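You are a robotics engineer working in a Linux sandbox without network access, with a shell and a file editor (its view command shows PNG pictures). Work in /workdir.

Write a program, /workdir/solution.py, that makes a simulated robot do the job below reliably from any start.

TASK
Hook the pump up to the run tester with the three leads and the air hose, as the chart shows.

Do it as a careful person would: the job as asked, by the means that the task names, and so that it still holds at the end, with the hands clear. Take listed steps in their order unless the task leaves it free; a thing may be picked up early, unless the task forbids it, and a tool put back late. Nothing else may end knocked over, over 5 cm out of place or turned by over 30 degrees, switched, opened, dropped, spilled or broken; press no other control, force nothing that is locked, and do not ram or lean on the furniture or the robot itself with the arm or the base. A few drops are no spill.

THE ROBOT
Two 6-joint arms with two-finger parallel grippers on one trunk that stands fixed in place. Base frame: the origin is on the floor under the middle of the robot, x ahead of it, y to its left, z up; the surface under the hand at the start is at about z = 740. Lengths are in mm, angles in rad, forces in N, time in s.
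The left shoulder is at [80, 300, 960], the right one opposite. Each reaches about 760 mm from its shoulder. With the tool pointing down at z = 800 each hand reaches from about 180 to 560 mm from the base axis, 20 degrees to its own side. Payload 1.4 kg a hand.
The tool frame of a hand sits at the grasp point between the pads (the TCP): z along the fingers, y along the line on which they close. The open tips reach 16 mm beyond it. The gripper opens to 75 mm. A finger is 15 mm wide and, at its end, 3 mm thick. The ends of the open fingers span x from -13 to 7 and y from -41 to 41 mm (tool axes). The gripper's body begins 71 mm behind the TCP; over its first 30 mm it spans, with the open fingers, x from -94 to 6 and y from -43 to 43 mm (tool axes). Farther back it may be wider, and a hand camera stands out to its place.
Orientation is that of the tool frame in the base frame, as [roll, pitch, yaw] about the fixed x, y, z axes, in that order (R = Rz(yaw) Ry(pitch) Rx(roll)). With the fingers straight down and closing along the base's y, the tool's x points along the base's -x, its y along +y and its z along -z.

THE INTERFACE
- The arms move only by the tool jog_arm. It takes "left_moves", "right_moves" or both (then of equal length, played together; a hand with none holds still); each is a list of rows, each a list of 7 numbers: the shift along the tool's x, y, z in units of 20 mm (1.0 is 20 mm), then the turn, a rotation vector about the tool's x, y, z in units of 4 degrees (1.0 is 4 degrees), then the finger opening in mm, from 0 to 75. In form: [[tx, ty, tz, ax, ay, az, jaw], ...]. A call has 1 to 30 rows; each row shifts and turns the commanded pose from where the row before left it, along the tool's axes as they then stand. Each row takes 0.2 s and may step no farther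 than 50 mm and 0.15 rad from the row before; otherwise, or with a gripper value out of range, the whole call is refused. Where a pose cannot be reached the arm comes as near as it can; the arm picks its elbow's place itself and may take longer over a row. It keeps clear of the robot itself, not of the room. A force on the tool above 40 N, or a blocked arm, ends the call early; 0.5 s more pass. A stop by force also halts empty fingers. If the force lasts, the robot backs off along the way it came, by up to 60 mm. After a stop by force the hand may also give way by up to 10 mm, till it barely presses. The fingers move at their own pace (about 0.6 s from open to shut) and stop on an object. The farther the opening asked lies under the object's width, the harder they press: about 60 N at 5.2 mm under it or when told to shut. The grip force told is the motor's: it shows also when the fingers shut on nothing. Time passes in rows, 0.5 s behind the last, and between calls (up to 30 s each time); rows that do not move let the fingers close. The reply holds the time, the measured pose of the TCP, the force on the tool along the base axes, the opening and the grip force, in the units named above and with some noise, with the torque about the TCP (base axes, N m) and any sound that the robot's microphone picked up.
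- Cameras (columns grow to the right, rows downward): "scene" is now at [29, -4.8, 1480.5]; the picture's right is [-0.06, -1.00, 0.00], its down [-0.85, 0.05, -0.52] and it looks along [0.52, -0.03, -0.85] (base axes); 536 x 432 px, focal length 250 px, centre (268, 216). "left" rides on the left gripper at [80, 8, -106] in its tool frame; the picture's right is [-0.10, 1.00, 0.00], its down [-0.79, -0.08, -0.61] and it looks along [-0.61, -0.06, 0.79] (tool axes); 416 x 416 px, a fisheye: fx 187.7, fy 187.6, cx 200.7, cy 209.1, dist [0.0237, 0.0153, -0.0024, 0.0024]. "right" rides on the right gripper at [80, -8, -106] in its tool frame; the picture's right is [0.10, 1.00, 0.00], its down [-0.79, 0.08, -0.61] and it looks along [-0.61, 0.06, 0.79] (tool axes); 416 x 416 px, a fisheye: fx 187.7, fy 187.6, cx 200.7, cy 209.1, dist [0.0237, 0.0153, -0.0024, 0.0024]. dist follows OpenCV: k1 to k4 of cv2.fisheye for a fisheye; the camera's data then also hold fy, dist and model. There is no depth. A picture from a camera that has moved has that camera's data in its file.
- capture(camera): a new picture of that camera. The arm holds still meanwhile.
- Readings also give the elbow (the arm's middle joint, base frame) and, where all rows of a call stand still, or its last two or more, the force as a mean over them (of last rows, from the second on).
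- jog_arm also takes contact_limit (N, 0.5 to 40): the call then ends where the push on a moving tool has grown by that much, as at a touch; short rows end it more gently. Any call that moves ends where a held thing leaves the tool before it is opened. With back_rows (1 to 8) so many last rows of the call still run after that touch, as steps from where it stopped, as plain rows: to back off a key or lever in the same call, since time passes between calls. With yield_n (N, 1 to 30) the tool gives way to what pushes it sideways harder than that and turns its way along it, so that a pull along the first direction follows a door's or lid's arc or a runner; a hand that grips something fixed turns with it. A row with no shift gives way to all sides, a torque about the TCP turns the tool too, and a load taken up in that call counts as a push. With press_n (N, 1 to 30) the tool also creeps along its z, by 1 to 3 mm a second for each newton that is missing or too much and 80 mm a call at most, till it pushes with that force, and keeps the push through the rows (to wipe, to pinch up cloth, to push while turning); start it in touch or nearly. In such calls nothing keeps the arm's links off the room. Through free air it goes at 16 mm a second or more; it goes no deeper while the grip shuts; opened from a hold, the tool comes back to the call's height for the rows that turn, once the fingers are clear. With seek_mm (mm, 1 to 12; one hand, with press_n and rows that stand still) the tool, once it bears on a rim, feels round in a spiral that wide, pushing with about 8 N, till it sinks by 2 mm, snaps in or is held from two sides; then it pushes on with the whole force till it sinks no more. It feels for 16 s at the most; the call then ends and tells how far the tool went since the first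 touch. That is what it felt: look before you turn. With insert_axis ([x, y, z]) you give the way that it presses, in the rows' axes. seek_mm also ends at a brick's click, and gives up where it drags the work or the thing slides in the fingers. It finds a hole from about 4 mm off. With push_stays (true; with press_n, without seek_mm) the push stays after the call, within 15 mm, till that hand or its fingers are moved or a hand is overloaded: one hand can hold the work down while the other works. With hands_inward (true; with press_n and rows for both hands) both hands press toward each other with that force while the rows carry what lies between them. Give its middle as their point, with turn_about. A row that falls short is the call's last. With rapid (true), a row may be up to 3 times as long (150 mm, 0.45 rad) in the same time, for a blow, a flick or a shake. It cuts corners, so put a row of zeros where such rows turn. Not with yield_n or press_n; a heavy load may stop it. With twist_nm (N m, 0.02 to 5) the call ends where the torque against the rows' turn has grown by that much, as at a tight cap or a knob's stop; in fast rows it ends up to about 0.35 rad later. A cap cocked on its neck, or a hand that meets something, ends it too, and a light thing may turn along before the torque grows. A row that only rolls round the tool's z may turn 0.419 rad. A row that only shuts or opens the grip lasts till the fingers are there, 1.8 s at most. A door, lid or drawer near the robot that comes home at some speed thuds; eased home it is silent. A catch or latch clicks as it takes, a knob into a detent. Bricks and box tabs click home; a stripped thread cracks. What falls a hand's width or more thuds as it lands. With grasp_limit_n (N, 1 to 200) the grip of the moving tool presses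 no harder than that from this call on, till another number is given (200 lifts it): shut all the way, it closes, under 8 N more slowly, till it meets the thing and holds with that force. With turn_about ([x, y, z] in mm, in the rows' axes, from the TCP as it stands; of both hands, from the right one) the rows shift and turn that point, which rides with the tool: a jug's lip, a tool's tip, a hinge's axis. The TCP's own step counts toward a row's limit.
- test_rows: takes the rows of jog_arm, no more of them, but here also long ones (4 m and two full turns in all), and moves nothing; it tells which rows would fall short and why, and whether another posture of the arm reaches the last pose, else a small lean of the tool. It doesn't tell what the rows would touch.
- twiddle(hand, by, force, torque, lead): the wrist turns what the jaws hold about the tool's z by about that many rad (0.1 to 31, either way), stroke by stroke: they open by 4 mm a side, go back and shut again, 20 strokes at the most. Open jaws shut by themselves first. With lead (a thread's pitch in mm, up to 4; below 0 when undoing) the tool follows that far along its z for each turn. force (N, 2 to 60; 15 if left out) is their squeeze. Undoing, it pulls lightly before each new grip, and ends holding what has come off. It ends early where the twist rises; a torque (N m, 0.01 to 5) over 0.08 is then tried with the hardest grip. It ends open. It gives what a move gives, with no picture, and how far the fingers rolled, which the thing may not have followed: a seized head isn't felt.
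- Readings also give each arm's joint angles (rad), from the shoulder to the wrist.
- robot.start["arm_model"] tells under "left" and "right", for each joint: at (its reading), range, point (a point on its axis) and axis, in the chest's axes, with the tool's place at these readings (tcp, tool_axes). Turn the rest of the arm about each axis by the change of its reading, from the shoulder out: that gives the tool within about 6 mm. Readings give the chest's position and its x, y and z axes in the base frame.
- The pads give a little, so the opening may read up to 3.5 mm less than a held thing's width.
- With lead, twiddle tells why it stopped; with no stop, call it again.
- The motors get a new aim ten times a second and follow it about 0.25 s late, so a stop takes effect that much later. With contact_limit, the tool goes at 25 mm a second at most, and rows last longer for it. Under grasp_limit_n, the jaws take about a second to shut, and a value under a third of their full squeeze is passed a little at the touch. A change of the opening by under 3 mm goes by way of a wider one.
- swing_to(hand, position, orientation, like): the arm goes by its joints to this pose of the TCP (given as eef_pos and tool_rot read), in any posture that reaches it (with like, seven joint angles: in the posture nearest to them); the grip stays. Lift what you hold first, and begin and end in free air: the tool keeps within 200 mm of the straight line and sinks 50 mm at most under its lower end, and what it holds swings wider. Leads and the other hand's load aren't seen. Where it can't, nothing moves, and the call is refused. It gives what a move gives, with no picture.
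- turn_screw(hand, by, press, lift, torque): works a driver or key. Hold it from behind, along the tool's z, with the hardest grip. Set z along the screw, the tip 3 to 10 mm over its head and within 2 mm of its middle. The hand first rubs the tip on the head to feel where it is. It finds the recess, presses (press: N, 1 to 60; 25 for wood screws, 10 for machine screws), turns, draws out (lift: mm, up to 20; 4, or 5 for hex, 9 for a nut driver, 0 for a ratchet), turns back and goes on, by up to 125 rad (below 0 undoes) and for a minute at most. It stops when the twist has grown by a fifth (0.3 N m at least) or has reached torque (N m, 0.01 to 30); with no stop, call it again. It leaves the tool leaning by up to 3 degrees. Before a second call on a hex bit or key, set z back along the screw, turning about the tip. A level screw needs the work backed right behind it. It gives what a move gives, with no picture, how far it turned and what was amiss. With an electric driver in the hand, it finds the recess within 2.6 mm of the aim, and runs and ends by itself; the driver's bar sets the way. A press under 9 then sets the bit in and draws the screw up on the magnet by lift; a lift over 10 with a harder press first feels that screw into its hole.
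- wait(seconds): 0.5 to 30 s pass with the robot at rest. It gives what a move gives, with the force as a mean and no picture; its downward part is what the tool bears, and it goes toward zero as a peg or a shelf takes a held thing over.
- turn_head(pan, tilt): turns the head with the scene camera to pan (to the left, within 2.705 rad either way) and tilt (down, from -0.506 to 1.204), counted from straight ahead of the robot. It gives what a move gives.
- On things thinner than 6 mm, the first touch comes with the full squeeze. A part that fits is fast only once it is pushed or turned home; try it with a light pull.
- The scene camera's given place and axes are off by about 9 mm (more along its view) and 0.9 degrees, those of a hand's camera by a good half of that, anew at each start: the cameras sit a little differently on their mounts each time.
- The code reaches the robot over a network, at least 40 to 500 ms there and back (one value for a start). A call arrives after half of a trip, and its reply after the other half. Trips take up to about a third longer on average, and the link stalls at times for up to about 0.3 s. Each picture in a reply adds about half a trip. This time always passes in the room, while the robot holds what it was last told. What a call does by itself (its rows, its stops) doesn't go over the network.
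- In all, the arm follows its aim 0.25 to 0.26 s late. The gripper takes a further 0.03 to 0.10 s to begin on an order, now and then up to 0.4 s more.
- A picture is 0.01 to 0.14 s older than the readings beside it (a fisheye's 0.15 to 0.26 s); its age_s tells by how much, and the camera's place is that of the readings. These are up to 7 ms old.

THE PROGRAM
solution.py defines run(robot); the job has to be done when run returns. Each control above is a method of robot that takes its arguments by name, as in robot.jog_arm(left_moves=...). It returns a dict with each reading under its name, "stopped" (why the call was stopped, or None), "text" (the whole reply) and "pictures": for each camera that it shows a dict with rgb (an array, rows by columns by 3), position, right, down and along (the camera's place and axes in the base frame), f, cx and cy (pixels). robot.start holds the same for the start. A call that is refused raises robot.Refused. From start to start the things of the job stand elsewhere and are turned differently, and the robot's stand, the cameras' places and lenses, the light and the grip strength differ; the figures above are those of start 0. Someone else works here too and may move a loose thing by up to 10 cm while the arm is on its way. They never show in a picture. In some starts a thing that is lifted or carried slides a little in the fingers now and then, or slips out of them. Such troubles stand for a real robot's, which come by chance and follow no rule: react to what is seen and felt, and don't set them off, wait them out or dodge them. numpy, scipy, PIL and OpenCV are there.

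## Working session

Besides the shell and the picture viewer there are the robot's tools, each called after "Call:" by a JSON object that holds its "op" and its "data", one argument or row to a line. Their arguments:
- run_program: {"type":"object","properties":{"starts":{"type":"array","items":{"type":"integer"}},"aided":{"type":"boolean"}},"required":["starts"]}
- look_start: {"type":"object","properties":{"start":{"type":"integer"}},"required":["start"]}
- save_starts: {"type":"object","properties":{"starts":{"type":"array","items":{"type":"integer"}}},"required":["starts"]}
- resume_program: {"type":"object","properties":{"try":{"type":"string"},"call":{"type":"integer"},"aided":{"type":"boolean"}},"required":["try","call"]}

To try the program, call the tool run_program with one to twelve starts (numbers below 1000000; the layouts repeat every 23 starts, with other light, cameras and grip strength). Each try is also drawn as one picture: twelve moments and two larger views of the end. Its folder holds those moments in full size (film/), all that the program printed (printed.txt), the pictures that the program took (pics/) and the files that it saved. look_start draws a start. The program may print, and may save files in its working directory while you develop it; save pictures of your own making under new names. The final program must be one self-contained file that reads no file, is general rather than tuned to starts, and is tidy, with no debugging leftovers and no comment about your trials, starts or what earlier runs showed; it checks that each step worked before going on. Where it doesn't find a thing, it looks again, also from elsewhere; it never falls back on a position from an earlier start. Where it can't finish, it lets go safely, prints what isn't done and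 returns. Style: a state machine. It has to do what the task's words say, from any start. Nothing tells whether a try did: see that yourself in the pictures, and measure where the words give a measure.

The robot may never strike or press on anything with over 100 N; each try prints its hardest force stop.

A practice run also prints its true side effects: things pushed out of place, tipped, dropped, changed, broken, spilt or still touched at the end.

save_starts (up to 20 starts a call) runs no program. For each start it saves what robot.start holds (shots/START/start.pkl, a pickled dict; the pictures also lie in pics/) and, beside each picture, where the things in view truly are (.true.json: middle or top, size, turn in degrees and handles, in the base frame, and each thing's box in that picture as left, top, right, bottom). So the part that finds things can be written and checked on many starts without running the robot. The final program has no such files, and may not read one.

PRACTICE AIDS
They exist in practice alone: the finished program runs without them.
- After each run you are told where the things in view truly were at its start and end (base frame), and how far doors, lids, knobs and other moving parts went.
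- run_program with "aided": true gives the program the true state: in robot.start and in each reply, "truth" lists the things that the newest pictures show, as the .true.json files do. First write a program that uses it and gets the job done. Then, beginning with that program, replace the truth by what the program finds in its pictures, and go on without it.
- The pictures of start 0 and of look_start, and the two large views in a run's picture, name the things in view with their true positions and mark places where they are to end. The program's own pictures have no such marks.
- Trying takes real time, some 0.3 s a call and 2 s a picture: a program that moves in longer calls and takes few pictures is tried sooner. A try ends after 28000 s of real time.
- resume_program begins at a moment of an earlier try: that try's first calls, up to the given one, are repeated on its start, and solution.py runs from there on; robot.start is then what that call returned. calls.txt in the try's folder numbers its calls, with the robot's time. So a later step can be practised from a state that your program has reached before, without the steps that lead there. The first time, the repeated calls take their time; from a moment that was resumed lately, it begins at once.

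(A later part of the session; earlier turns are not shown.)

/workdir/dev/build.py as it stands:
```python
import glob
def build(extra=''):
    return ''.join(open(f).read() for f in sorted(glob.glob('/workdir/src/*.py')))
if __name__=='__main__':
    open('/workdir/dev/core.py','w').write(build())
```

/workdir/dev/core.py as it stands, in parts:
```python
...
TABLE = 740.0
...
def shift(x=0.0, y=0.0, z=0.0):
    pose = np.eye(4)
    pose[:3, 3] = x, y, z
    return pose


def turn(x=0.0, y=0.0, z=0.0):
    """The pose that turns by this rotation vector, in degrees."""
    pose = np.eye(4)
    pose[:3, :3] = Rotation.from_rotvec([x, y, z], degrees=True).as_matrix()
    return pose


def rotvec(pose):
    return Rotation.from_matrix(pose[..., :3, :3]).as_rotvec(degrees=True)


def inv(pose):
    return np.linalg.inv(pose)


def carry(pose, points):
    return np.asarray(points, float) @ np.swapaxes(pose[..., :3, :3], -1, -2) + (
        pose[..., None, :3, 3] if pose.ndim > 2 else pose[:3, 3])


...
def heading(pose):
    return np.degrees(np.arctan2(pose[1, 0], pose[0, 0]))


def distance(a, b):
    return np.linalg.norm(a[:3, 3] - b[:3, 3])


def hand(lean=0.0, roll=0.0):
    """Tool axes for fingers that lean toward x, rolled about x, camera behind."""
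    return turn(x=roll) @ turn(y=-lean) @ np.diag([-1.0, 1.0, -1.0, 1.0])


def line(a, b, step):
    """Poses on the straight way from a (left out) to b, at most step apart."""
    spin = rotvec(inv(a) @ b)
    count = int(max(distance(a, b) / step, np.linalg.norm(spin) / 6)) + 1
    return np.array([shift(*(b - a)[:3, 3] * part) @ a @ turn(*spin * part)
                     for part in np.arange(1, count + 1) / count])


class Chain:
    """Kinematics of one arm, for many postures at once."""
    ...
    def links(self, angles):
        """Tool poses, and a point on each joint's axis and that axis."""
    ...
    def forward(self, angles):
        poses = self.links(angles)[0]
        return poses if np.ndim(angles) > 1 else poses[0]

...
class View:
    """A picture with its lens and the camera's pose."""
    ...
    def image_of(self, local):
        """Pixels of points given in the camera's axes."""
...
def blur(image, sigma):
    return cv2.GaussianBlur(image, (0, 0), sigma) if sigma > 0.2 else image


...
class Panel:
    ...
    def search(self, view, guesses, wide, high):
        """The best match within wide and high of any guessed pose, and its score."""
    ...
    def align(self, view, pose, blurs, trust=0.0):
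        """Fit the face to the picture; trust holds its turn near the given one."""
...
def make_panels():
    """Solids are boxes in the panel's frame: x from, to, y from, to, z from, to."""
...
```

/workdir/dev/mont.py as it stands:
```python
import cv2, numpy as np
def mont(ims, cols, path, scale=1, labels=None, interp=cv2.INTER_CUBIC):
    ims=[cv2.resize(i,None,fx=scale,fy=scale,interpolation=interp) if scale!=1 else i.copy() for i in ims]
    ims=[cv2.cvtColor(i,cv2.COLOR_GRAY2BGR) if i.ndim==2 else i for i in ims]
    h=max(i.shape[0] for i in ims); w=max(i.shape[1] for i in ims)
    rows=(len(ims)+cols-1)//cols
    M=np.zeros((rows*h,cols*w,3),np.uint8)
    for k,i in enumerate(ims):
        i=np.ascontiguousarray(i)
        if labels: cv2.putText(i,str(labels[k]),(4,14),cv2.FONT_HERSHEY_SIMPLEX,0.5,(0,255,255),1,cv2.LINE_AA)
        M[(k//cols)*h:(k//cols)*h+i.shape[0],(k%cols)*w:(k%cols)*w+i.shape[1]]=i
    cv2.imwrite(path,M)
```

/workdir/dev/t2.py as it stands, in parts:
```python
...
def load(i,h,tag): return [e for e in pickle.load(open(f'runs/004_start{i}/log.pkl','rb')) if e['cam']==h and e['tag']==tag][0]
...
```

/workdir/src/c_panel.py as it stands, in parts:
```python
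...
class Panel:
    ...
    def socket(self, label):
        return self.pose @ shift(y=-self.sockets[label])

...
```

```bash
cd /workdir && cat > src/e_arm.py <<'E'


# --------------------------------------------------------------------- arms

class Setback(Exception):
    """A step did not work; the job may go on another way."""


FINGER = np.array([[7, 0, 16], [7, 3, 16], [-8, 0, 16], [-8, 3, 16], [6, 8, -5], [5, 25, -55], [5, 26, -70],
                   [5, 0, -70], [-70, 0, -48], [-88, 0, -66], [-88, 20, -66]], float)
BODY = np.array(list(product((6, -94), (-46, 46), (-67, -105))), float)
CAMERA = np.array(list(product((66, 92), (-24, 24), (-104, -122))), float)
WRIST = np.array(list(product((45, -50), (-42, 42), (-115, -205))), float)


def fingers(opening):
    return [(FINGER + [0, opening / 2, 0]) * [1, side, 1] for side in (1, -1)]


def filled(corners):
    """Points on all the lines between the corners of a convex part."""
    first, second = np.triu_indices(len(corners), 1)
    part = np.array([0.25, 0.5, 0.75])[:, None, None]
    points = np.vstack([corners, *(corners[first] * part + corners[second] * (1 - part))])
    return points[np.sort(np.unique(np.round(points / 12), axis=0, return_index=True)[1])]


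HULL = np.vstack([filled(part) for part in (BODY, CAMERA, WRIST)])
FINGER_HULL = np.vstack([FINGER[:4], filled(FINGER)])


class Arm:
    """One arm with its camera.  All its poses are true ones, by its calibration."""

    def __init__(self, robot, name, panel):
        self.robot, self.name, self.panel = robot, name, panel
        self.side = 1 if name == 'left' else -1
        self.chain = Chain(robot.start['arm_model'][name], np.array(robot.start['chest position']))
        self.bias, self.mount = np.zeros(6), np.eye(4)
        self.sightings, self.tips, self.touches = [], [], []
        self.fit = np.zeros(12)
        self.note(robot.start)
        self.jaw = min(75.0, self.opening)
        self.parking = shift(240, 480 * self.side, 1030) @ hand()

    def note(self, reply):
        self.reply = reply
        self.angles = np.array(reply[self.name + '_joint angles'])[Chain.JOINTS]
        self.reading = shift(*reply[self.name + '_eef_pos'])
        self.reading[:3, :3] = Rotation.from_euler('xyz', reply[self.name + '_tool_rot']).as_matrix()
        self.opening = reply[self.name + '_opening']
        self.force = np.array(reply[self.name + '_force'])

    def error(self, angles, bias=None):
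        """What turns a pose as it is read at these angles into the true one."""
        return self.chain.forward(angles + (self.bias if bias is None else bias)) @ inv(self.chain.forward(angles))

    @property
    def pose(self):
        return self.error(self.angles) @ self.reading

    def solve(self, poses):
        """Joint readings for true poses, and their room to the stops (below 0: out of reach)."""
        angles, reached = self.chain.solve(np.asarray(poses))
        angles -= self.bias
        return angles, np.where(reached, self.chain.room(angles), -1)

    def jog(self, rows, **options):
        self.note(self.robot.jog_arm(**{self.name + '_moves': rows}, **options))
        return self.reply['stopped']

    def still(self, count):
        return [[0.0] * 6 + [self.jaw]] * count

    def rows(self, readings):
        steps = inv(np.array([self.reading, *readings[:-1]])) @ np.array(readings)
        return np.column_stack([steps[:, :3, 3] / 20, rotvec(steps) / 4, np.full(len(steps), self.jaw)]).tolist()

    def follow(self, angles, **options):
        """Go through these postures; tells why the arm stopped early, if it did."""
        drift = self.reading @ inv(self.chain.forward(self.angles))
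        readings = list(drift @ self.chain.forward(angles))
        while readings:
            rows, readings = self.rows(readings[:28]), readings[28:]
            stopped = self.jog(rows + self.still(0 if readings or options else 2), **options)
            if stopped:
                return stopped
        return None

    def slide(self, goal, step=15, **options):
        angles, room = self.solve(line(self.pose, goal, step))
        if room.min() < -0.02:
            raise Setback('the arm does not reach')
        return self.follow(angles, **options)

    def move(self, goal, step=15):
        stopped = self.slide(goal, step)
        if stopped:
            raise Setback(stopped)

    def settle(self, goal, tolerance=0.6):
        for _ in range(5):
            if distance(self.pose, goal) < tolerance and np.abs(rotvec(inv(self.pose) @ goal)).max() < 0.6:
                break
            self.move(goal)

    def grip(self, opening, **options):
        self.jaw = float(opening)
        self.jog(self.still(5), **options)

    def clearance(self, angles, opening, solids):
        """For each posture the least distance of hand and forearm from the solids."""
        poses, joints, _ = self.chain.links(angles + self.bias)
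        blade = FINGER_HULL + [0, opening / 2, 0]
        points = carry(poses, np.vstack([HULL, blade, blade * [1, -1, 1]]))
        part = np.linspace(0, 1, 6)[:, None]
        forearm = joints[:, 2, None] * part + joints[:, 3, None] * (1 - part)
        radii = np.r_[np.zeros(points.shape[1]), np.full(6, 45)]
        points = np.concatenate([points, forearm], 1)
        least = np.full(len(poses), np.inf)
        for frame, boxes in solids:
            local = carry(inv(frame), points).astype(np.float32)
            for box in np.reshape(boxes, (-1, 3, 2)).astype(np.float32):
                gaps = np.maximum(box[:, 0] - local, local - box[:, 1])
                outside = np.linalg.norm(np.maximum(gaps, 0), axis=2) + np.minimum(gaps.max(2), 0)
                least = np.minimum(least, (outside - radii).min(1))
        return least

    def lowest(self, poses, opening):
        """The heights of the fingers' lowest point and of that of the rest of the hand."""
        return carry(poses, np.vstack(fingers(opening)))[..., 2].min(-1), carry(poses, HULL)[..., 2].min(-1)

    def sweep(self, postures, step):
        """Postures on the way through the given ones, near enough for a row each."""
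        way = []
        for start, end in zip(postures, postures[1:]):
            poses = self.chain.forward(np.linspace(start, end, 11))
            moves = inv(poses[:-1]) @ poses[1:]
            longest = max(np.linalg.norm(moves[:, :3, 3], axis=1).max() / step,
                          np.linalg.norm(rotvec(moves), axis=1).max() / 6)
            way.extend(np.linspace(start, end, int(10 * longest) + 2)[1:])
        return np.array(way)

    def travel(self, goal, solids, margin=20, step=30):
        """Go to a pose through free air, by the first of several ways that is clear."""
        here = self.pose
        raised = [shift(-back, 0, up) for back, up in ((0, 50), (50, 50), (50, 120), (110, 160), (0, 230))]
        home = shift(300, 250 * self.side, 960) @ hand(15)
        ways = [[]] + [[lift @ here, lift @ goal] for lift in raised] + [[lift @ here, home, lift @ goal] for lift in raised]
        for way in ways:
            postures, room = self.solve([*way, goal])
            if room[-1] < 0:
                break
            angles = self.sweep([self.angles, *postures[room >= 0]], step)
            check = np.vstack([self.angles, angles])
            gaps = self.clearance(check, self.jaw, solids)
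            heights = np.minimum(*self.lowest(self.chain.forward(check + self.bias), self.jaw)) - TABLE
            if (gaps.min() >= min(margin, gaps[0] - 1, gaps[-1] - 1)
                    and heights.min() >= min(45, heights[0] - 2, heights[-1] - 2)):
                stopped = self.follow(angles)
                if stopped or distance(self.pose, goal) > 25:
                    raise Setback(stopped or 'the arm fell short')
                return
        raise Setback('no free way')

    def look(self):
        view = View(self.robot.capture(camera=self.name)['pictures'][self.name])
        view.angles, view.reading = self.angles, view.pose
        view.in_tool = inv(self.reading) @ view.reading
        self.place(view)
        for part in (*fingers(self.opening), BODY, WRIST):
            outline = view.image_of(carry(inv(view.in_tool @ self.mount), filled(part)))
            cv2.fillConvexPoly(view.free, cv2.convexHull(outline.round().astype(np.int32)), 0)
        view.free[np.hypot(*(np.indices(view.free.shape).T - view.centre[::-1]).T) > 208] = 0
        view.free = cv2.erode(view.free, np.ones((7, 7)))
        return view

    def place(self, view):
        view.pose = self.error(view.angles) @ view.reading @ self.mount

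    def sight_tips(self):
        """Note where the fingertips show against the mat."""
        view = self.look()
        colour = blur(view.rgb - view.rgb.mean(2, keepdims=True), 0.6)
        along, across = np.meshgrid(np.arange(-26, 26, 0.25), np.arange(-22, 22, 0.25), indexing='ij')
        for side in (1, -1):
            tip = np.array([6.5, side * (self.opening / 2 + 1.5), 16])
            end, shaft = view.image_of(carry(inv(view.in_tool @ self.mount), [tip, tip + [0, 2 * side, -12]]))
            ahead = (end - shaft) / np.linalg.norm(end - shaft)
            aside = np.array([-ahead[1], ahead[0]])
            pixels = end + along[..., None] * ahead + across[..., None] * aside
            patch = np.linalg.norm(cv2.remap(colour, pixels.astype(np.float32), None, cv2.INTER_CUBIC), axis=2)
            level = (np.median(patch[along > 0]) + np.percentile(patch[along < -18], 10)) / 2
            labels = cv2.connectedComponents((patch < level).astype(np.uint8))[1]
            if labels[0].any():
                finger = labels == np.bincount(labels[0][labels[0] > 0]).argmax()
                reach = along[finger].max()
                middle = across[finger & (along > reach - 4)].mean()
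                self.tips.append((view, tip, end + reach * ahead + middle * aside))

    def tip_errors(self, mount):
        return np.array([view.image_of(carry(inv(view.in_tool @ mount), tip)) - pixel
                         for view, tip, pixel in self.tips]).reshape(-1, 2)

    def calibrate(self):
        """Fit joint offsets, the camera's seat and the panel's place to all that was seen and felt."""
        panel, before = self.panel, self.panel.pose

        def unpack(values):
            return (np.radians(values[:6]), shift(*values[6:9]) @ turn(*values[9:12]),
                    before @ shift(*values[12:15]) @ turn(z=values[15]))

        def errors(values):
            bias, mount, place = unpack(values)
            parts = [values[:12] / [0.7, 0.7, 0.7, 2.5, 2.5, 3, 4, 4, 6, 0.35, 0.35, 0.35], values[12:14] / 100,
                     [(place[2, 3] - TABLE - panel.height) / 2, heading(place) / 0.5],
                     self.tip_errors(mount).ravel() / 0.5]
            if self.sightings:
                angles, readings, seen = map(np.array, zip(*self.sightings))
                offsets = inv(place) @ self.error(angles, bias) @ readings @ mount @ seen
                parts += [(carry(offsets, [panel.middle]) - panel.middle).ravel() / 0.8, rotvec(offsets).ravel() / 0.7]
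            for angles, reading, opening in self.touches:
                parts.append([(self.lowest(self.error(angles, bias) @ reading, opening)[0] - TABLE) / 0.8])
            return np.concatenate(parts)

        values = least_squares(errors, np.r_[self.fit, np.zeros(4)], loss='soft_l1', f_scale=1.5, ftol=1e-4).x
        self.fit = values[:12]
        self.bias, self.mount, panel.pose = unpack(values)
E
cat > dev/harness.py <<'E'
import os; os.environ['OPENBLAS_NUM_THREADS']='1'
import sys,pickle,warnings,time,traceback; warnings.simplefilter('ignore')
import numpy as np
np.set_printoptions(suppress=True,linewidth=220,precision=1)
def pstr(T):
    from scipy.spatial.transform import Rotation
    return f"[{T[0,3]:.1f} {T[1,3]:.1f} {T[2,3]:.1f} | {' '.join('%.1f'%a for a in Rotation.from_matrix(T[:3,:3]).as_euler('ZYX',degrees=True))}]"
class Spy:
    def __init__(s,robot):
        s.robot=robot; s.start=robot.start; s.Refused=robot.Refused; s.log=[]; s.n=0; s.truth={}; s.eat(robot.start); s.npic=0; s.t=0
    def eat(s,r):
        if r.get('truth'): s.truth=r['truth']
    def __getattr__(s,k):
        f=getattr(s.robot,k)
        def g(**kw):
            r=f(**kw); s.n+=1; s.eat(r); s.t=r.get('t',s.t)
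            if k=='capture': s.npic+=1
            extra=[l for l in r['text'].split('\n') if not l.startswith(('t:','left_','right_','chest','head'))]
            if k!='capture' and (r['stopped'] or extra): print('   <',s.n,k,{a:b for a,b in kw.items() if 'moves' not in a},extra)
            return r
        return g
def tri(spy,name):
    return [t for t in spy.truth if t['name']==name]
E
cat > dev/exp1.py <<'E'
from harness import *
from core import *
def calib(spy,log):
    panels=make_panels(); arms=[Arm(spy,'left',panels[0]),Arm(spy,'right',panels[1])]
    for a in arms:
        a.move(shift(0,0,max(0,950-a.pose[2,3]))@a.pose,30); a.move(a.parking,35)
    v=View(spy.capture(camera='scene')['pictures']['scene']); log.append(('scene',v,spy.truth)); truth=spy.truth
    for p in panels:
        s,p.pose=p.search(v,[shift(x,0,TABLE+p.height) for x in range(350,720,4)],600,0); print(s,pstr(p.pose))
    solids=lambda:[(p.pose,p.solids) for p in panels]
    for a in arms:
        yc=(panels[0].pose[1,3]-100+panels[1].pose[1,3])/2
        a.travel(shift(320,yc,840)@hand(),solids(),40)
        for j in (75,50,26): a.grip(j); a.sight_tips()
        a.calibrate(); print('tips',a.fit[6:],np.abs(a.tip_errors(a.mount)).max(1))
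        a.grip(75); p=a.panel
        for yaw,lean,roll,dist,up in ((0,35,0,210,25),(0,47,0,170,20),(30,40,20,190,22),(-30,40,-20,190,22),(25,30,-20,210,35),(-25,30,20,210,35),(0,20,0,220,40),(0,55,0,190,12)):
            R=turn(z=yaw)@hand(lean,roll)
            cam=p.pose@shift(*p.middle)@turn(z=yaw)@turn(y=up)@shift(-dist)
            g=shift(*(cam[:3,3]-carry(R,[80,0,-106])))@R
            q,room=a.solve([g]); cl=a.clearance(q,75,solids())[0]; low=min(a.lowest(g,75))-TABLE
            print((yaw,lean,roll),'room %.2f clear %.0f low %.0f'%(room[0],cl,low))
            if room[0]<.1 or cl<(25 if a.sightings else 40) or low<40: continue
            a.travel(g,solids(),25); v=a.look(); log.append(('cal',v,a.name))
            guess=p.pose
            if len(a.sightings)<2:
                s,guess=p.search(v,[p.pose@shift(x)@shift(*p.middle)@turn(x=r)@shift(*-p.middle) for x in (-30,-15,0,15,30) for r in (-5,0,5)],60,45); print(' search',s)
            T,m=p.align(v,guess,(2,1,.5)); print(' align %.2f'%m,pstr(T))
            if m>.8:
                a.sightings.append((v.angles,v.reading,inv(v.pose)@T)); a.calibrate(); print(' fit',a.fit,pstr(p.pose))
        a.travel(a.parking,solids(),40)
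    return panels,arms,solids,truth
def plugpose(t):
    yaw=t['yaw']+(-90 if t['name'][0] in 'rp' else 90)
    return shift(*t['centre'][:2],746.5 if t['name'][0]!='h' else 748)@turn(z=yaw)@shift(11)
def st(a,tag): print(tag,'t',a.reply['t'],pstr(a.pose),'F',a.force,'M',a.reply[a.name+'_wrist_torque'],'jaw',a.opening,a.reply[a.name+'_grasp_force'])
def main(spy,log):
    panels,arms,solids,truth=calib(spy,log)
    print('calls',spy.n)
    pickle.dump([(a.fit,a.bias,a.mount,a.panel.pose) for a in arms],open('cal.pkl','wb'))
    for t in truth:
        if 'plug' in t['name']:
            a=arms[t['name'][0] not in 'rp']; g=plugpose(t)@shift(-23,0,10)@hand(47); q,room=a.solve([g])
            print(t['name'],pstr(plugpose(t)),'room %.2f clear %.0f'%(room[0],a.clearance(q,30,solids())[0]))
E
cat > solution.py <<'E'
import sys; sys.path.insert(0,'/workdir/dev')
from harness import *
import exp1
def run(robot):
    sys.stdout=open('out.txt','w'); spy=Spy(robot); log=[]; t0=time.time()
    try: exp1.main(spy,log)
    except Exception: traceback.print_exc(file=sys.stdout)
    finally:
        print('real',time.time()-t0,'calls',spy.n,'pics',spy.npic); pickle.dump(log,open('log.pkl','wb')); sys.stdout.close(); sys.stdout=sys.__stdout__
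E
python3 dev/build.py; cd dev; python3 -c "import exp1; print(len(exp1.HULL),len(exp1.FINGER_HULL))"
```

```text
180 69
```

Call:
{"op": "run_program", "data": {
  "starts": [1],
  "aided": true
}}

```text
start 1: the program ran to its end; ended at 28 s after 14 calls; force stops 0; side effects: none; picture: runs/008_start1/film.png
truly, at the start (base frame, mm): red test lead middle [458.0, 363.0, 743.0]; red plug middle [410.0, 228.0, 746.0], turned -11.0 degrees; red plug middle [453.0, 220.0, 746.0], turned -11.0 degrees; blue test lead middle [412.0, -260.0, 743.0]; blue plug middle [344.0, -134.0, 746.0], turned 19.0 degrees; blue plug middle [386.0, -120.0, 746.0], turned 19.0 degrees; purple test lead middle [467.0, 535.0, 743.0]; purple plug middle [459.0, 392.0, 746.0], turned 1.0 degrees; purple plug middle [503.0, 396.0, 746.0], turned 6.0 degrees; yellow air hose middle [382.0, -113.0, 745.0]; hose plug middle [331.0, 21.0, 747.0], turned 12.0 degrees; hose plug middle [374.0, 30.0, 747.0], turned 12.0 degrees; finished twin pump middle [587.0, 272.0, 859.0], turned -90.0 degrees; hook-up chart middle [788.0, 231.0, 948.0], turned -90.0 degrees
truly, at the end (base frame, mm): red test lead middle [458.0, 363.0, 743.0]; red plug middle [410.0, 228.0, 746.0], turned -11.0 degrees; red plug middle [453.0, 220.0, 746.0], turned -11.0 degrees; blue test lead middle [412.0, -260.0, 743.0]; blue plug middle [344.0, -134.0, 746.0], turned 19.0 degrees; blue plug middle [386.0, -120.0, 746.0], turned 19.0 degrees; purple test lead middle [467.0, 535.0, 743.0]; purple plug middle [459.0, 392.0, 746.0], turned 1.0 degrees; purple plug middle [503.0, 396.0, 746.0], turned 6.0 degrees; yellow air hose middle [382.0, -113.0, 745.0]; hose plug middle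 [331.0, 21.0, 747.0], turned 12.0 degrees; hose plug middle [374.0, 30.0, 747.0], turned 12.0 degrees; head gasket middle [455.0, -770.0, 758.0], turned -90.0 degrees
```

```bash
cd /workdir; cat runs/008_start1/out.txt | cut -c1-260
```

```text
   < 1 jog_arm {} ["left joints allow a turn about the tool's z of: [2.094, -2.094]"]
   < 2 jog_arm {} ["left joints allow a turn about the tool's z of: [1.396, -2.967]"]
   < 3 jog_arm {} ["right joints allow a turn about the tool's z of: [2.094, -2.094]"]
   < 4 jog_arm {} ["right joints allow a turn about the tool's z of: [2.967, -1.396]"]
0.8785972595214844 [506.0 339.0 800.0 | 0.0 0.0 0.0]
0.8571682572364807 [510.0 48.0 802.0 | 0.0 0.0 0.0]
   < 6 jog_arm {} ["left joints allow a turn about the tool's z of: [2.618, -1.571]"]
   < 7 jog_arm {} ["left joints allow a turn about the tool's z of: [2.618, -1.571]"]
   < 9 jog_arm {} ["left joints allow a turn about the tool's z of: [2.618, -1.571]"]
   < 11 jog_arm {} ["left joints allow a turn about the tool's z of: [2.618, -1.571]"]
tips [ 3.4 -2.7  5.8  0.   0.1 -0. ] [0.3 0.  0.2 0.5 0.5 0.5]
   < 13 jog_arm {} ["left joints allow a turn about the tool's z of: [2.618, -1.571]"]
(0, 35, 0) room 0.85 clear 33 low 100
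(0, 47, 0) room 0.76 clear 16 low 98
(30, 40, 20) room 0.84 clear -13 low 83
(-30, 40, -20) room 0.85 clear -13 low 83
(25, 30, -20) room 0.97 clear 3 low 111
(-25, 30, 20) room 0.97 clear 3 low 111
(0, 20, 0) room 0.91 clear 4 low 121
(0, 55, 0) room 0.52 clear 39 low 98
   < 14 jog_arm {} ["left joints allow a turn about the tool's z of: [1.396, -2.967]"]
Traceback (most recent call last):
  File "solution.py", line 6, in run
    try: exp1.main(spy,log)
         ~~~~~~~~~^^^^^^^^^
  File "/workdir/dev/exp1.py", line 38, in main
    panels,arms,solids,truth=calib(spy,log)
                             ~~~~~^^^^^^^^^
  File "/workdir/dev/exp1.py", line 13, in calib
    a.travel(shift(320,yc,840)@hand(),solids(),40)
    ~~~~~~~~^^^^^^^^^^^^^^^^^^^^^^^^^^^^^^^^^^^^^^
  File "/workdir/dev/core.py", line 417, in travel
    raise Setback('no free way')
core.Setback: no free way
real 24.903148889541626 calls 14 pics 4
```

```bash
cd /workdir; python3 - <<'E'
import re
s=open('dev/harness.py').read()
s=s.replace("('t:','left_','right_','chest','head')","('t:','left_','right_','chest','head','left joints allow','right joints allow')")
open('dev/harness.py','w').write(s)
s=open('dev/exp1.py').read()
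s=s.replace("""        yc=(panels[0].pose[1,3]-100+panels[1].pose[1,3])/2
        a.travel(shift(320,yc,840)@hand(),solids(),40)
""","""        a.travel(shift(300,a.side*150,830)@hand(),solids(),40)
""")
s=s.replace("""            cam=p.pose@shift(*p.middle)@turn(z=yaw)@turn(y=up)@shift(-dist)
            g=shift(*(cam[:3,3]-carry(R,[80,0,-106])))@R
            q,room=a.solve([g]); cl=a.clearance(q,75,solids())[0]; low=min(a.lowest(g,75))-TABLE
            print((yaw,lean,roll),'room %.2f clear %.0f low %.0f'%(room[0],cl,low))
""","""            for dist in range(160,330,15):
                cam=p.pose@shift(*p.middle)@turn(z=yaw)@turn(y=up)@shift(-dist)
                g=shift(*(cam[:3,3]-carry(R,[80,0,-106])))@R
                q,room=a.solve([g]); cl=a.clearance(q,75,solids())[0]; low=min(a.lowest(g,75))-TABLE
                if cl>(25 if a.sightings else 50): break
            print((yaw,lean,roll,dist),'room %.2f clear %.0f low %.0f'%(room[0],cl,low))
""")
s=s.replace("((0,35,0,210,25),(0,47,0,170,20),(30,40,20,190,22),(-30,40,-20,190,22),(25,30,-20,210,35),(-25,30,20,210,35),(0,20,0,220,40),(0,55,0,190,12))","((0,47,0,210,25),(0,55,0,170,15),(30,50,20,190,22),(-30,50,-20,190,22),(25,42,-20,210,32),(-25,42,20,210,32),(0,30,0,220,42),(0,68,0,190,10))")
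open('dev/exp1.py','w').write(s)
E
```

```text
(no output)
```

Call:
{"op": "run_program", "data": {
  "starts": [1],
  "aided": true
}}

```text
start 1: the program ran to its end; ended at 57 s after 29 calls; force stops 0; side effects: none; picture: runs/009_start1/film.png
truly, at the start (base frame, mm): red test lead middle [458.0, 363.0, 743.0]; red plug middle [410.0, 228.0, 746.0], turned -11.0 degrees; red plug middle [453.0, 220.0, 746.0], turned -11.0 degrees; blue test lead middle [412.0, -260.0, 743.0]; blue plug middle [344.0, -134.0, 746.0], turned 19.0 degrees; blue plug middle [386.0, -120.0, 746.0], turned 19.0 degrees; purple test lead middle [467.0, 535.0, 743.0]; purple plug middle [459.0, 392.0, 746.0], turned 1.0 degrees; purple plug middle [503.0, 396.0, 746.0], turned 6.0 degrees; yellow air hose middle [382.0, -113.0, 745.0]; hose plug middle [331.0, 21.0, 747.0], turned 12.0 degrees; hose plug middle [374.0, 30.0, 747.0], turned 12.0 degrees; finished twin pump middle [587.0, 272.0, 859.0], turned -90.0 degrees; hook-up chart middle [788.0, 231.0, 948.0], turned -90.0 degrees
truly, at the end (base frame, mm): red test lead middle [458.0, 363.0, 743.0]; red plug middle [410.0, 228.0, 746.0], turned -11.0 degrees; red plug middle [453.0, 220.0, 746.0], turned -11.0 degrees; blue test lead middle [412.0, -260.0, 743.0]; blue plug middle [344.0, -134.0, 746.0], turned 19.0 degrees; blue plug middle [386.0, -120.0, 746.0], turned 19.0 degrees; purple test lead middle [467.0, 535.0, 743.0]; purple plug middle [459.0, 392.0, 746.0], turned 1.0 degrees; purple plug middle [503.0, 396.0, 746.0], turned 6.0 degrees; yellow air hose middle [382.0, -113.0, 745.0]; hose plug middle [331.0, 21.0, 747.0], turned 12.0 degrees; hose plug middle [374.0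, 30.0, 747.0], turned 12.0 degrees; finished twin pump middle [587.0, 272.0, 859.0], turned -90.0 degrees; hook-up chart middle [788.0, 231.0, 948.0], turned -90.0 degrees; head gasket middle [455.0, -770.0, 758.0], turned -90.0 degrees
```

```bash
cd /workdir; cat runs/009_start1/out.txt | cut -c1-200
```

```text
0.8785473108291626 [506.0 339.0 800.0 | 0.0 0.0 0.0]
0.8569818139076233 [510.0 48.0 802.0 | 0.0 0.0 0.0]
tips [ 3.2 -2.8  5.3  0.  -0.   0.2] [0.4 0.2 0.3 0.3 0.  0.2]
(0, 47, 0, 220) room 0.67 clear 58 low 133
 search 0.935398519039154
 align 1.00 [523.2 323.9 786.5 | -2.3 4.5 3.1]
 fit [-0.1  0.   0.  -3.9 -0.2  3.6  3.1 -3.   5.3 -0.1  0.   0.2] [541.5 318.8 800.5 | -0.0 0.0 0.0]
(0, 55, 0, 175) room 0.75 clear 27 low 104
 search 0.9585162997245789
 align 0.99 [542.0 318.3 800.0 | -0.4 -0.5 0.2]
 fit [-0.2 -0.1  0.1 -3.6 -0.3  3.7  3.1 -2.9  5.3 -0.   0.   0.1] [540.6 318.9 800.2 | -0.1 0.0 0.0]
(30, 50, 20, 235) room 0.68 clear 32 low 123
 align 0.99 [539.9 316.1 800.8 | 0.0 0.1 -0.1]
 fit [-0.2 -0.5  0.5 -3.5 -0.7  3.9  2.8 -3.3  5.7 -0.2  0.1  0.2] [538.4 317.1 799.6 | -0.1 0.0 0.0]
(-30, 50, -20, 235) room 0.76 clear 37 low 122
 align 0.99 [538.2 319.8 798.9 | -0.2 0.6 0.0]
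 fit [-0.4 -0.8  0.9 -3.5 -0.8  3.6  3.  -3.7  6.  -0.3  0.1  0.2] [537.1 318.9 799.4 | -0.2 0.0 0.0]
(25, 42, -20, 235) room 0.90 clear 35 low 140
 align 0.99 [537.2 317.2 799.8 | 0.1 0.6 -0.1]
 fit [-0.3 -0.8  1.  -3.5 -0.8  3.5  3.  -4.1  6.2 -0.5  0.1  0.2] [537.2 318.5 799.6 | -0.2 0.0 0.0]
(-25, 42, 20, 235) room 0.89 clear 35 low 140
 align 0.99 [537.6 320.9 799.3 | -0.4 0.9 -0.2]
 fit [-0.4 -0.8  0.9 -3.5 -0.8  3.6  2.9 -4.5  6.4 -0.6  0.1  0.2] [537.7 318.8 799.7 | -0.2 0.0 0.0]
(0, 30, 0, 235) room 0.93 clear 29 low 157
 align 0.99 [537.0 318.2 800.6 | -0.1 1.0 -0.1]
 fit [-0.3 -0.8  1.  -3.7 -0.8  3.6  2.8 -4.6  6.6 -0.7  0.1  0.2] [538.2 318.6 799.6 | -0.2 0.0 0.0]
(0, 68, 0, 175) room 0.54 clear 34 low 88
 align 0.99 [538.6 320.4 799.2 | -0.2 -1.0 0.0]
 fit [-0.3 -0.8  1.1 -3.8 -0.8  3.7  2.7 -4.4  6.7 -0.6  0.2  0.3] [538.2 318.3 799.3 | -0.1 0.0 0.0]
Traceback (most recent call last):
  File "solution.py", line 6, in run
    try: exp1.main(spy,log)
         ~~~~~~~~~^^^^^^^^^
  File "/workdir/dev/exp1.py", line 39, in main
    panels,arms,solids,truth=calib(spy,log)
                             ~~~~~^^^^^^^^^
  File "/workdir/dev/exp1.py", line 32, in calib
    a.travel(a.parking,solids(),40)
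    ~~~~~~~~^^^^^^^^^^^^^^^^^^^^^^^
  File "/workdir/dev/core.py", line 417, in travel
    raise Setback('no free way')
core.Setback: no free way
real 62.85201549530029 calls 29 pics 12
```

```bash
cd /workdir/dev; cat > t14.py <<'E'
from harness import *
from core import *
np.set_printoptions(precision=2)
class R: start=pickle.load(open('../shots/1/start.pkl','rb'))
P=make_panels(); a=Arm(R,'left',P[0])
for T in (a.parking,shift(240,480,1000)@hand(20),shift(220,520,980)@turn(z=40)@hand(20),shift(200,560,950)@turn(z=60)@hand(10),shift(300,250,960)@hand(15)): print(a.solve([T]))
print(a.chain.limits.T)
P[0].pose=shift(538,318,800);P[1].pose=shift(528,30,802); S=[(p.pose,p.solids) for p in P]
T=[a.parking]*500
t=time.time(); q,r=a.solve(T); print(time.time()-t); a.clearance(q,30,S); print(time.time()-t)
E
python3 t14.py
```

```text
(array([[-0.68,  0.07,  1.55,  1.52,  1.57, -0.68]]), array([0.02]))
(array([[-0.83, -0.17,  1.89,  1.18,  1.32, -0.8 ]]), array([0.35]))
(array([[-0.96, -0.15,  1.96,  0.99,  1.48, -0.24]]), array([0.54]))
(array([[-1.08,  0.1 ,  1.82,  1.04,  1.57, -0.03]]), array([0.49]))
(array([[ 0.21, -0.18,  2.05,  1.01,  1.62,  0.2 ]]), array([0.53]))
[[-2.58 -1.54  0.03 -1.54  0.03 -2.06]
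 [ 3.02  2.06  3.05  1.54  3.11  2.06]]
0.030497312545776367
0.18835949897766113
```

```bash
cd /workdir; python3 - <<'E'
s=open('src/e_arm.py').read()
s=s.replace("self.parking = shift(240, 480 * self.side, 1030) @ hand()","self.parking = shift(200, 540 * self.side, 1000) @ turn(z=55 * self.side) @ hand(20)")
s=s.replace("self.fit = np.zeros(12)","self.fit = np.zeros(13)")
s=s.replace("before @ shift(*values[12:15]) @ turn(z=values[15]))","before @ shift(*values[13:16]) @ turn(z=values[16]))")
s=s.replace("parts = [values[:12] / [0.7, 0.7, 0.7, 2.5, 2.5, 3, 4, 4, 6, 0.35, 0.35, 0.35], values[12:14] / 100,","parts = [values[:13] / [0.7, 0.7, 0.7, 2.5, 2.5, 3, 4, 4, 6, 0.35, 0.35, 0.35, 1.5], values[13:15] / 100,")
s=s.replace("""                offsets = inv(place)""","""                seen[:, :3, 3] += values[12] / 100 * carry(seen, [panel.middle])[:, 0]
                offsets = inv(place)""")
s=s.replace("self.fit = values[:12]","self.fit = values[:13]")
open('src/e_arm.py','w').write(s)
s=open('dev/exp1.py').read()
s=s.replace("a.move(shift(0,0,max(0,950-a.pose[2,3]))@a.pose,30); a.move(a.parking,35)","a.move(shift(-90,0,max(0,930-a.pose[2,3]))@a.pose@turn(y=-10),30); a.travel(a.parking,[])")
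s=s.replace("""            print((yaw,lean,roll,dist),'room %.2f clear %.0f low %.0f'%(room[0],cl,low))\n""","")
s=s.replace("print(' search',s)","pass").replace("; print(' align %.2f'%m,pstr(T))","").replace("; print(' fit',a.fit,pstr(p.pose))","")
s=s.replace("        a.travel(a.parking,solids(),40)\n","        print(' fit',len(a.sightings),a.fit,pstr(p.pose)); a.travel(a.parking,solids(),40)\n")
s+='''
    done=set()
    for t in truth:
        if 'plug' not in t['name'] or t['name'] in done: continue
        a=arms[t['name'][0] not in 'rp']; P=plugpose(t); G=shift(-23,0,10)@hand(47); g=P@G; q,room=a.solve([g])
        if room[0]<.1 or a.clearance(q,30,solids())[0]<15: continue
        done.add(t['name']); print('=====',t['name'],pstr(P))
        label={'r':'U1','p':'Z2','b':'NEUTRAL','h':'FLOW'}[t['name'][0]]; w=21 if t['name'][0]=='h' else 13
        a.grip(50); a.travel(P@shift(0,0,70)@hand(0),solids()); log.append(('steep',a.look(),a.name,P))
        a.jaw=w+14; a.travel(shift(0,0,45)@g,solids()); log.append(('hover',a.look(),a.name,P))
        a.move(shift(0,0,10)@g); a.settle(shift(0,0,10)@g); st(a,'above'); log.append(('above',a.look(),a.name,P))
        a.slide(shift(0,0,-8)@g,4,contact_limit=7); st(a,'touch'); print('lowest',a.lowest(a.pose,a.opening))
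        a.move(shift(0,0,1.5)@a.pose); st(a,'up'); a.grip(0); st(a,'shut'); log.append(('shut',a.look(),a.name,P))
        G=inv(P)@a.pose; G[1,3]=0; print('G',pstr(G))
        a.move(shift(0,0,70)@a.pose); st(a,'lifted'); log.append(('lifted',a.look(),a.name,P))
        G=shift(*G[:3,3])@hand(47); S=a.panel.socket(label)
        a.travel(S@shift(-45,0,40)@G,solids(),step=20); v=a.look(); log.append(('high',v,a.name,S)); T,m=a.panel.align(v,a.panel.pose,(1.5,.5)); print('align',m,pstr(T))
        a.move(S@shift(-22)@G); a.settle(S@shift(-22)@G); st(a,'front'); v=a.look(); log.append(('front',v,a.name,S)); T,m=a.panel.align(v,a.panel.pose,(1.5,.5),30); print('align',m,pstr(T))
        for x in (-17,-13,-9,-5,-1,3,6):
            s=a.slide(S@shift(x)@G,2,contact_limit=10); print(x,pstr(inv(S)@a.pose@inv(G)),a.force)
            if s: break
        log.append(('touched',a.look(),a.name,S))
        ax=(inv(a.pose)@S)[:3,0]
        a.jog(a.still(5),press_n=20,seek_mm=4,insert_axis=ax.tolist()); print('seek',pstr(inv(S)@a.pose@inv(G)),a.force)
        log.append(('pushed',a.look(),a.name,S))
        s=a.slide(S@shift(-12)@inv(S)@a.pose,2,contact_limit=12); print('pull',s,pstr(inv(S)@a.pose@inv(G)),a.force)
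        a.grip(w+8); a.move(shift(-15,0,50)@a.pose); log.append(('left',a.look(),a.name,S))
        a.travel(a.parking,solids())
        v=View(spy.capture(camera='scene')['pictures']['scene']); log.append(('scene',v,spy.truth)); print([(u['centre'],u['yaw'],u['tilt']) for u in tri(spy,t['name'])])
        if len(done)>1: break
'''
open('dev/exp1.py','w').write(s)
E
python3 dev/build.py
```

```text
(no output)
```

Call:
{"op": "run_program", "data": {
  "starts": [1],
  "aided": true
}}

```text
start 1: the program ran to its end; ended at 291 s after 137 calls; force stops 0; side effects: none; picture: runs/010_start1/film.png
truly, at the start (base frame, mm): red test lead middle [458.0, 363.0, 743.0]; red plug middle [410.0, 228.0, 746.0], turned -11.0 degrees; red plug middle [453.0, 220.0, 746.0], turned -11.0 degrees; blue test lead middle [412.0, -260.0, 743.0]; blue plug middle [344.0, -134.0, 746.0], turned 19.0 degrees; blue plug middle [386.0, -120.0, 746.0], turned 19.0 degrees; purple test lead middle [467.0, 535.0, 743.0]; purple plug middle [459.0, 392.0, 746.0], turned 1.0 degrees; purple plug middle [503.0, 396.0, 746.0], turned 6.0 degrees; yellow air hose middle [382.0, -113.0, 745.0]; hose plug middle [331.0, 21.0, 747.0], turned 12.0 degrees; hose plug middle [374.0, 30.0, 747.0], turned 12.0 degrees; finished twin pump middle [587.0, 272.0, 859.0], turned -90.0 degrees; hook-up chart middle [788.0, 231.0, 948.0], turned -90.0 degrees
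truly, at the end (base frame, mm): red test lead middle [458.0, 363.0, 743.0]; red plug middle [410.0, 228.0, 746.0], turned -11.0 degrees; red plug middle [453.0, 220.0, 746.0], turned -11.0 degrees; blue test lead middle [387.0, -153.0, 759.0]; blue plug middle [515.0, -40.0, 802.0], turned -89.0 degrees; blue plug middle [387.0, -119.0, 746.0], turned 27.0 degrees; purple test lead middle [467.0, 535.0, 743.0]; purple plug middle [459.0, 392.0, 746.0], turned 1.0 degrees; purple plug middle [503.0, 396.0, 746.0], turned 6.0 degrees; yellow air hose middle [403.0, -122.0, 759.0]; hose plug middle [519.0, -88.0, 802.0], turned -90.0 degrees; hose plug middle [374.0, 30.0, 747.0], turned 12.0 degrees; head gasket middle [455.0, -770.0, 758.0], turned -90.0 degrees
```

```bash
cd /workdir; cat runs/010_start1/out.txt | cut -c1-420
```

```text
0.8788244724273682 [506.0 339.0 800.0 | 0.0 0.0 0.0]
0.8556271195411682 [510.0 48.0 802.0 | 0.0 0.0 0.0]
tips [ 3.2 -2.6  5.   0.   0.   0.2  0. ] [0.3 0.5 0.3 0.1 0.2 0.4]
 fit 8 [-0.4 -0.4  0.2 -3.5 -0.6  3.5  3.1 -3.6  5.2 -0.4  0.1  0.2  1.9] [543.9 320.1 799.6 | -0.2 0.0 0.0]
tips [ 4.4 -0.3 -6.   0.   0.2 -0.1  0. ] [3.3 0.9 5.6 0.2 5.1 1.4]
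 fit 7 [-0.5 -0.5  0.8  0.7 -1.8 -0.2  4.3 -1.6 -2.  -0.3 -0.  -0.3  3.9] [522.4 35.3 801.0 | 0.2 0.0 0.0]
calls 54
red plug [407.9 217.2 746.5 | -101.0 0.0 0.0] room 0.04 clear 57
red plug [450.9 209.2 746.5 | -101.0 0.0 0.0] room 0.08 clear 16
blue plug [340.4 -123.6 746.5 | 109.0 0.0 0.0] room 0.32 clear 127
blue plug [382.4 -109.6 746.5 | 109.0 0.0 0.0] room 0.34 clear 83
purple plug [459.2 381.0 746.5 | -89.0 0.0 0.0] room -0.18 clear 50
purple plug [504.1 385.1 746.5 | -84.0 0.0 0.0] room -0.03 clear 18
hose plug [328.7 31.8 748.0 | 102.0 0.0 0.0] room 0.84 clear 116
hose plug [371.7 40.8 748.0 | 102.0 0.0 0.0] room 0.82 clear 72
===== blue plug [340.4 -123.6 746.5 | 109.0 0.0 0.0]
above t 138.1 [348.4 -145.7 767.3 | -70.9 46.7 -179.8] F [-0.1 -0.3 -0.6] M [0.01, 0.0, 0.01] jaw 26.8 0.1
   < 67 jog_arm {'contact_limit': 7} ["stopped in row 5 (right hand): the force on the tool changed by as much as was asked; the commanded pose now lies on the row's line, as far along as the tool got"]
touch t 140.7 [348.7 -145.3 756.6 | -70.6 46.7 -179.3] F [ 0.2 -0.9  1.1] M [0.02, 0.01, -0.01] jaw 26.8 0.1
lowest (np.float64(740.3954896149684), np.float64(760.6494770666948))
up t 142.0 [349.0 -145.7 756.6 | -70.6 46.7 -179.2] F [ 0.7 -0.3 -0.8] M [-0.03, 0.02, -0.03] jaw 26.8 0.0
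shut t 144.1 [348.4 -145.8 756.7 | -70.9 46.7 -179.5] F [ 0.  -0.9  0.7] M [0.0, 0.03, 0.01] jaw 11.1 52.6
G [-23.5 0.0 10.2 | -179.9 46.7 -179.5]
lifted t 146.6 [347.3 -146.1 823.9 | -70.9 46.7 -179.7] F [ 0.8 -0.3 -0.4] M [0.01, -0.03, 0.01] jaw 11.1 52.7
align 0.9911487162392429 [513.9 36.6 804.9 | 0.4 0.2 0.2]
front t 161.5 [477.3 -36.6 810.9 | -179.8 47.0 180.0] F [ 0.   0.2 -0.2] M [-0.02, 0.02, -0.01] jaw 11.3 53.2
align 0.9829541652654408 [515.1 34.5 805.1 | 0.2 0.0 0.2]
-17 [-19.2 -0.7 0.9 | -0.0 0.1 0.4] [-1.1 -0.9 -0.1]
-13 [-18.5 -0.8 -2.6 | 0.5 1.1 -0.5] [-3.2 -1.1  0.2]
-9 [-15.0 -2.2 -7.3 | 0.6 1.8 -0.7] [-4.5 -3.2  0.7]
-5 [-13.4 -2.4 -6.7 | 0.5 1.6 -0.9] [-3.8 -1.1 -1.5]
-1 [-9.2 -2.5 -6.4 | 0.2 1.7 -1.1] [-6.3 -1.1 -0.1]
   < 86 jog_arm {'contact_limit': 10} ["stopped in row 7 (right hand): the force on the tool changed by as much as was asked; the commanded pose now lies on the row's line, as far along as the tool got"]
3 [-10.0 -2.2 -6.9 | 0.6 2.5 -1.8] [ 1.8  0.9 -1.4]
   < 88 jog_arm {'press_n': 20, 'seek_mm': 4, 'insert_axis': [-0.713399041154028, -0.011419936111975065, 0.7006649649723559]} ['the right tool went since the first touch: [0.7, 0.0, -0.4]']
seek [-9.0 -3.1 -8.7 | 0.5 9.0 -4.4] [-10.4  -3.1   3.4]
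pull None [-8.7 -1.6 -8.6 | 0.6 7.4 -2.4] [-0.5  1.8  0. ]
[([515.0, -40.0, 802.0], -90.0, 90), ([388.0, -121.0, 746.0], 30.0, 90)]
===== hose plug [328.7 31.8 748.0 | 102.0 0.0 0.0]
above t 224.0 [333.7 9.1 767.8 | -77.8 47.0 -179.8] F [-0.2 -0.8 -0.3] M [-0.01, -0.01, 0.02] jaw 35.0 0.1
   < 106 jog_arm {'contact_limit': 7} ["stopped in row 5 (right hand): the force on the tool changed by as much as was asked; the commanded pose now lies on the row's line, as far along as the tool got"]
touch t 226.3 [332.4 9.2 758.3 | -78.0 47.5 179.6] F [0.1 0.3 0.2] M [0.01, 0.01, -0.02] jaw 35.0 0.3
lowest (np.float64(742.245130181543), np.float64(760.6355456312854))
up t 227.6 [332.4 8.9 758.4 | -78.2 47.5 179.6] F [ 0.9  0.4 -0.9] M [-0.03, 0.04, 0.02] jaw 35.0 0.2
shut t 229.6 [332.8 9.2 758.2 | -77.9 47.7 -180.0] F [-0.1  1.1 -0.4] M [0.05, -0.06, 0.01] jaw 13.8 53.2
G [-22.9 0.0 10.2 | -179.9 47.7 -180.0]
lifted t 232.1 [329.4 5.6 823.9 | -79.0 47.0 178.7] F [ 0.2  0.  -1.3] M [0.05, 0.0, 0.0] jaw 13.7 52.8
align 0.9872535612323552 [515.7 33.7 804.7 | -0.0 0.0 0.1]
front t 246.9 [478.6 -84.7 811.5 | -179.8 47.1 179.9] F [ 0.3 -0.1 -0.1] M [0.02, -0.02, -0.01] jaw 13.7 52.6
align 0.9379189034169025 [514.6 34.6 804.3 | 0.2 -0.0 -0.0]
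-17 [-18.9 -0.8 -0.4 | -0.0 -0.1 -0.0] [-0.2  0.8 -1.2]
-13 [-16.4 -1.1 -0.9 | -0.1 0.4 -0.6] [-5.5 -2.8  3.4]
-9 [-15.8 -1.5 -0.5 | 0.3 1.2 -1.3] [-7.1 -1.7  3.8]
-5 [-8.2 -2.0 0.5 | 0.1 0.6 -0.5] [-8.2 -1.3  5.8]
-1 [-6.8 -2.0 -0.2 | 0.1 1.1 -0.8] [-12.   -2.9   8.1]
   < 126 jog_arm {'contact_limit': 10} ['heard: snap']
3 [-2.0 -1.8 -1.0 | -0.1 1.0 -1.0] [-14.3  -4.3  10.8]
6 [-1.5 -1.8 -1.5 | 0.2 1.3 -1.1] [-18.1  -3.9  12.6]
   < 129 jog_arm {'press_n': 20, 'seek_mm': 4, 'insert_axis': [-0.6977910457176139, -0.00402152586916907, 0.7162900835876493]} ['the right tool went since the first touch: [0.7, -1.2, 2.3]']
seek [-1.5 -3.0 0.8 | 1.9 7.1 -0.4] [-11.7  -0.9   3. ]
pull None [-1.6 -2.5 0.5 | 1.6 5.3 -0.2] [-6.  -1.   1.7]
[([519.0, -88.0, 802.0], -90.0, 89), ([374.0, 30.0, 747.0], 12.0, 90)]
real 407.1408097743988 calls 137 pics 44
```

```bash
cd /workdir; cat > dev/show.py <<'E'
import sys; sys.path.insert(0,'/workdir/dev')
from harness import *
from core import *
from mont import mont
def load(run): return pickle.load(open(f'/workdir/runs/{run}/log.pkl','rb'))
def img(v,crop=None):
    im=np.clip(v.rgb,0,255).astype('u1')[...,::-1]
    if v.fisheye is None: return im
    if crop: im=im[crop[0]:crop[1],crop[2]:crop[3]]
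    return im[::-1,::-1]
E
cd dev; cat > t14.py <<'E'
from show import *
L=load('010_start1'); E=[e for e in L if e[0] in('steep','hover','shut','lifted','high','front','touched','pushed','left')]
mont([img(e[1],(130,330,105,305)) for e in E],6,'../v/a.png',scale=1.5,labels=[e[0] for e in E])
E
python3 t14.py
```

```text
(no output)
```

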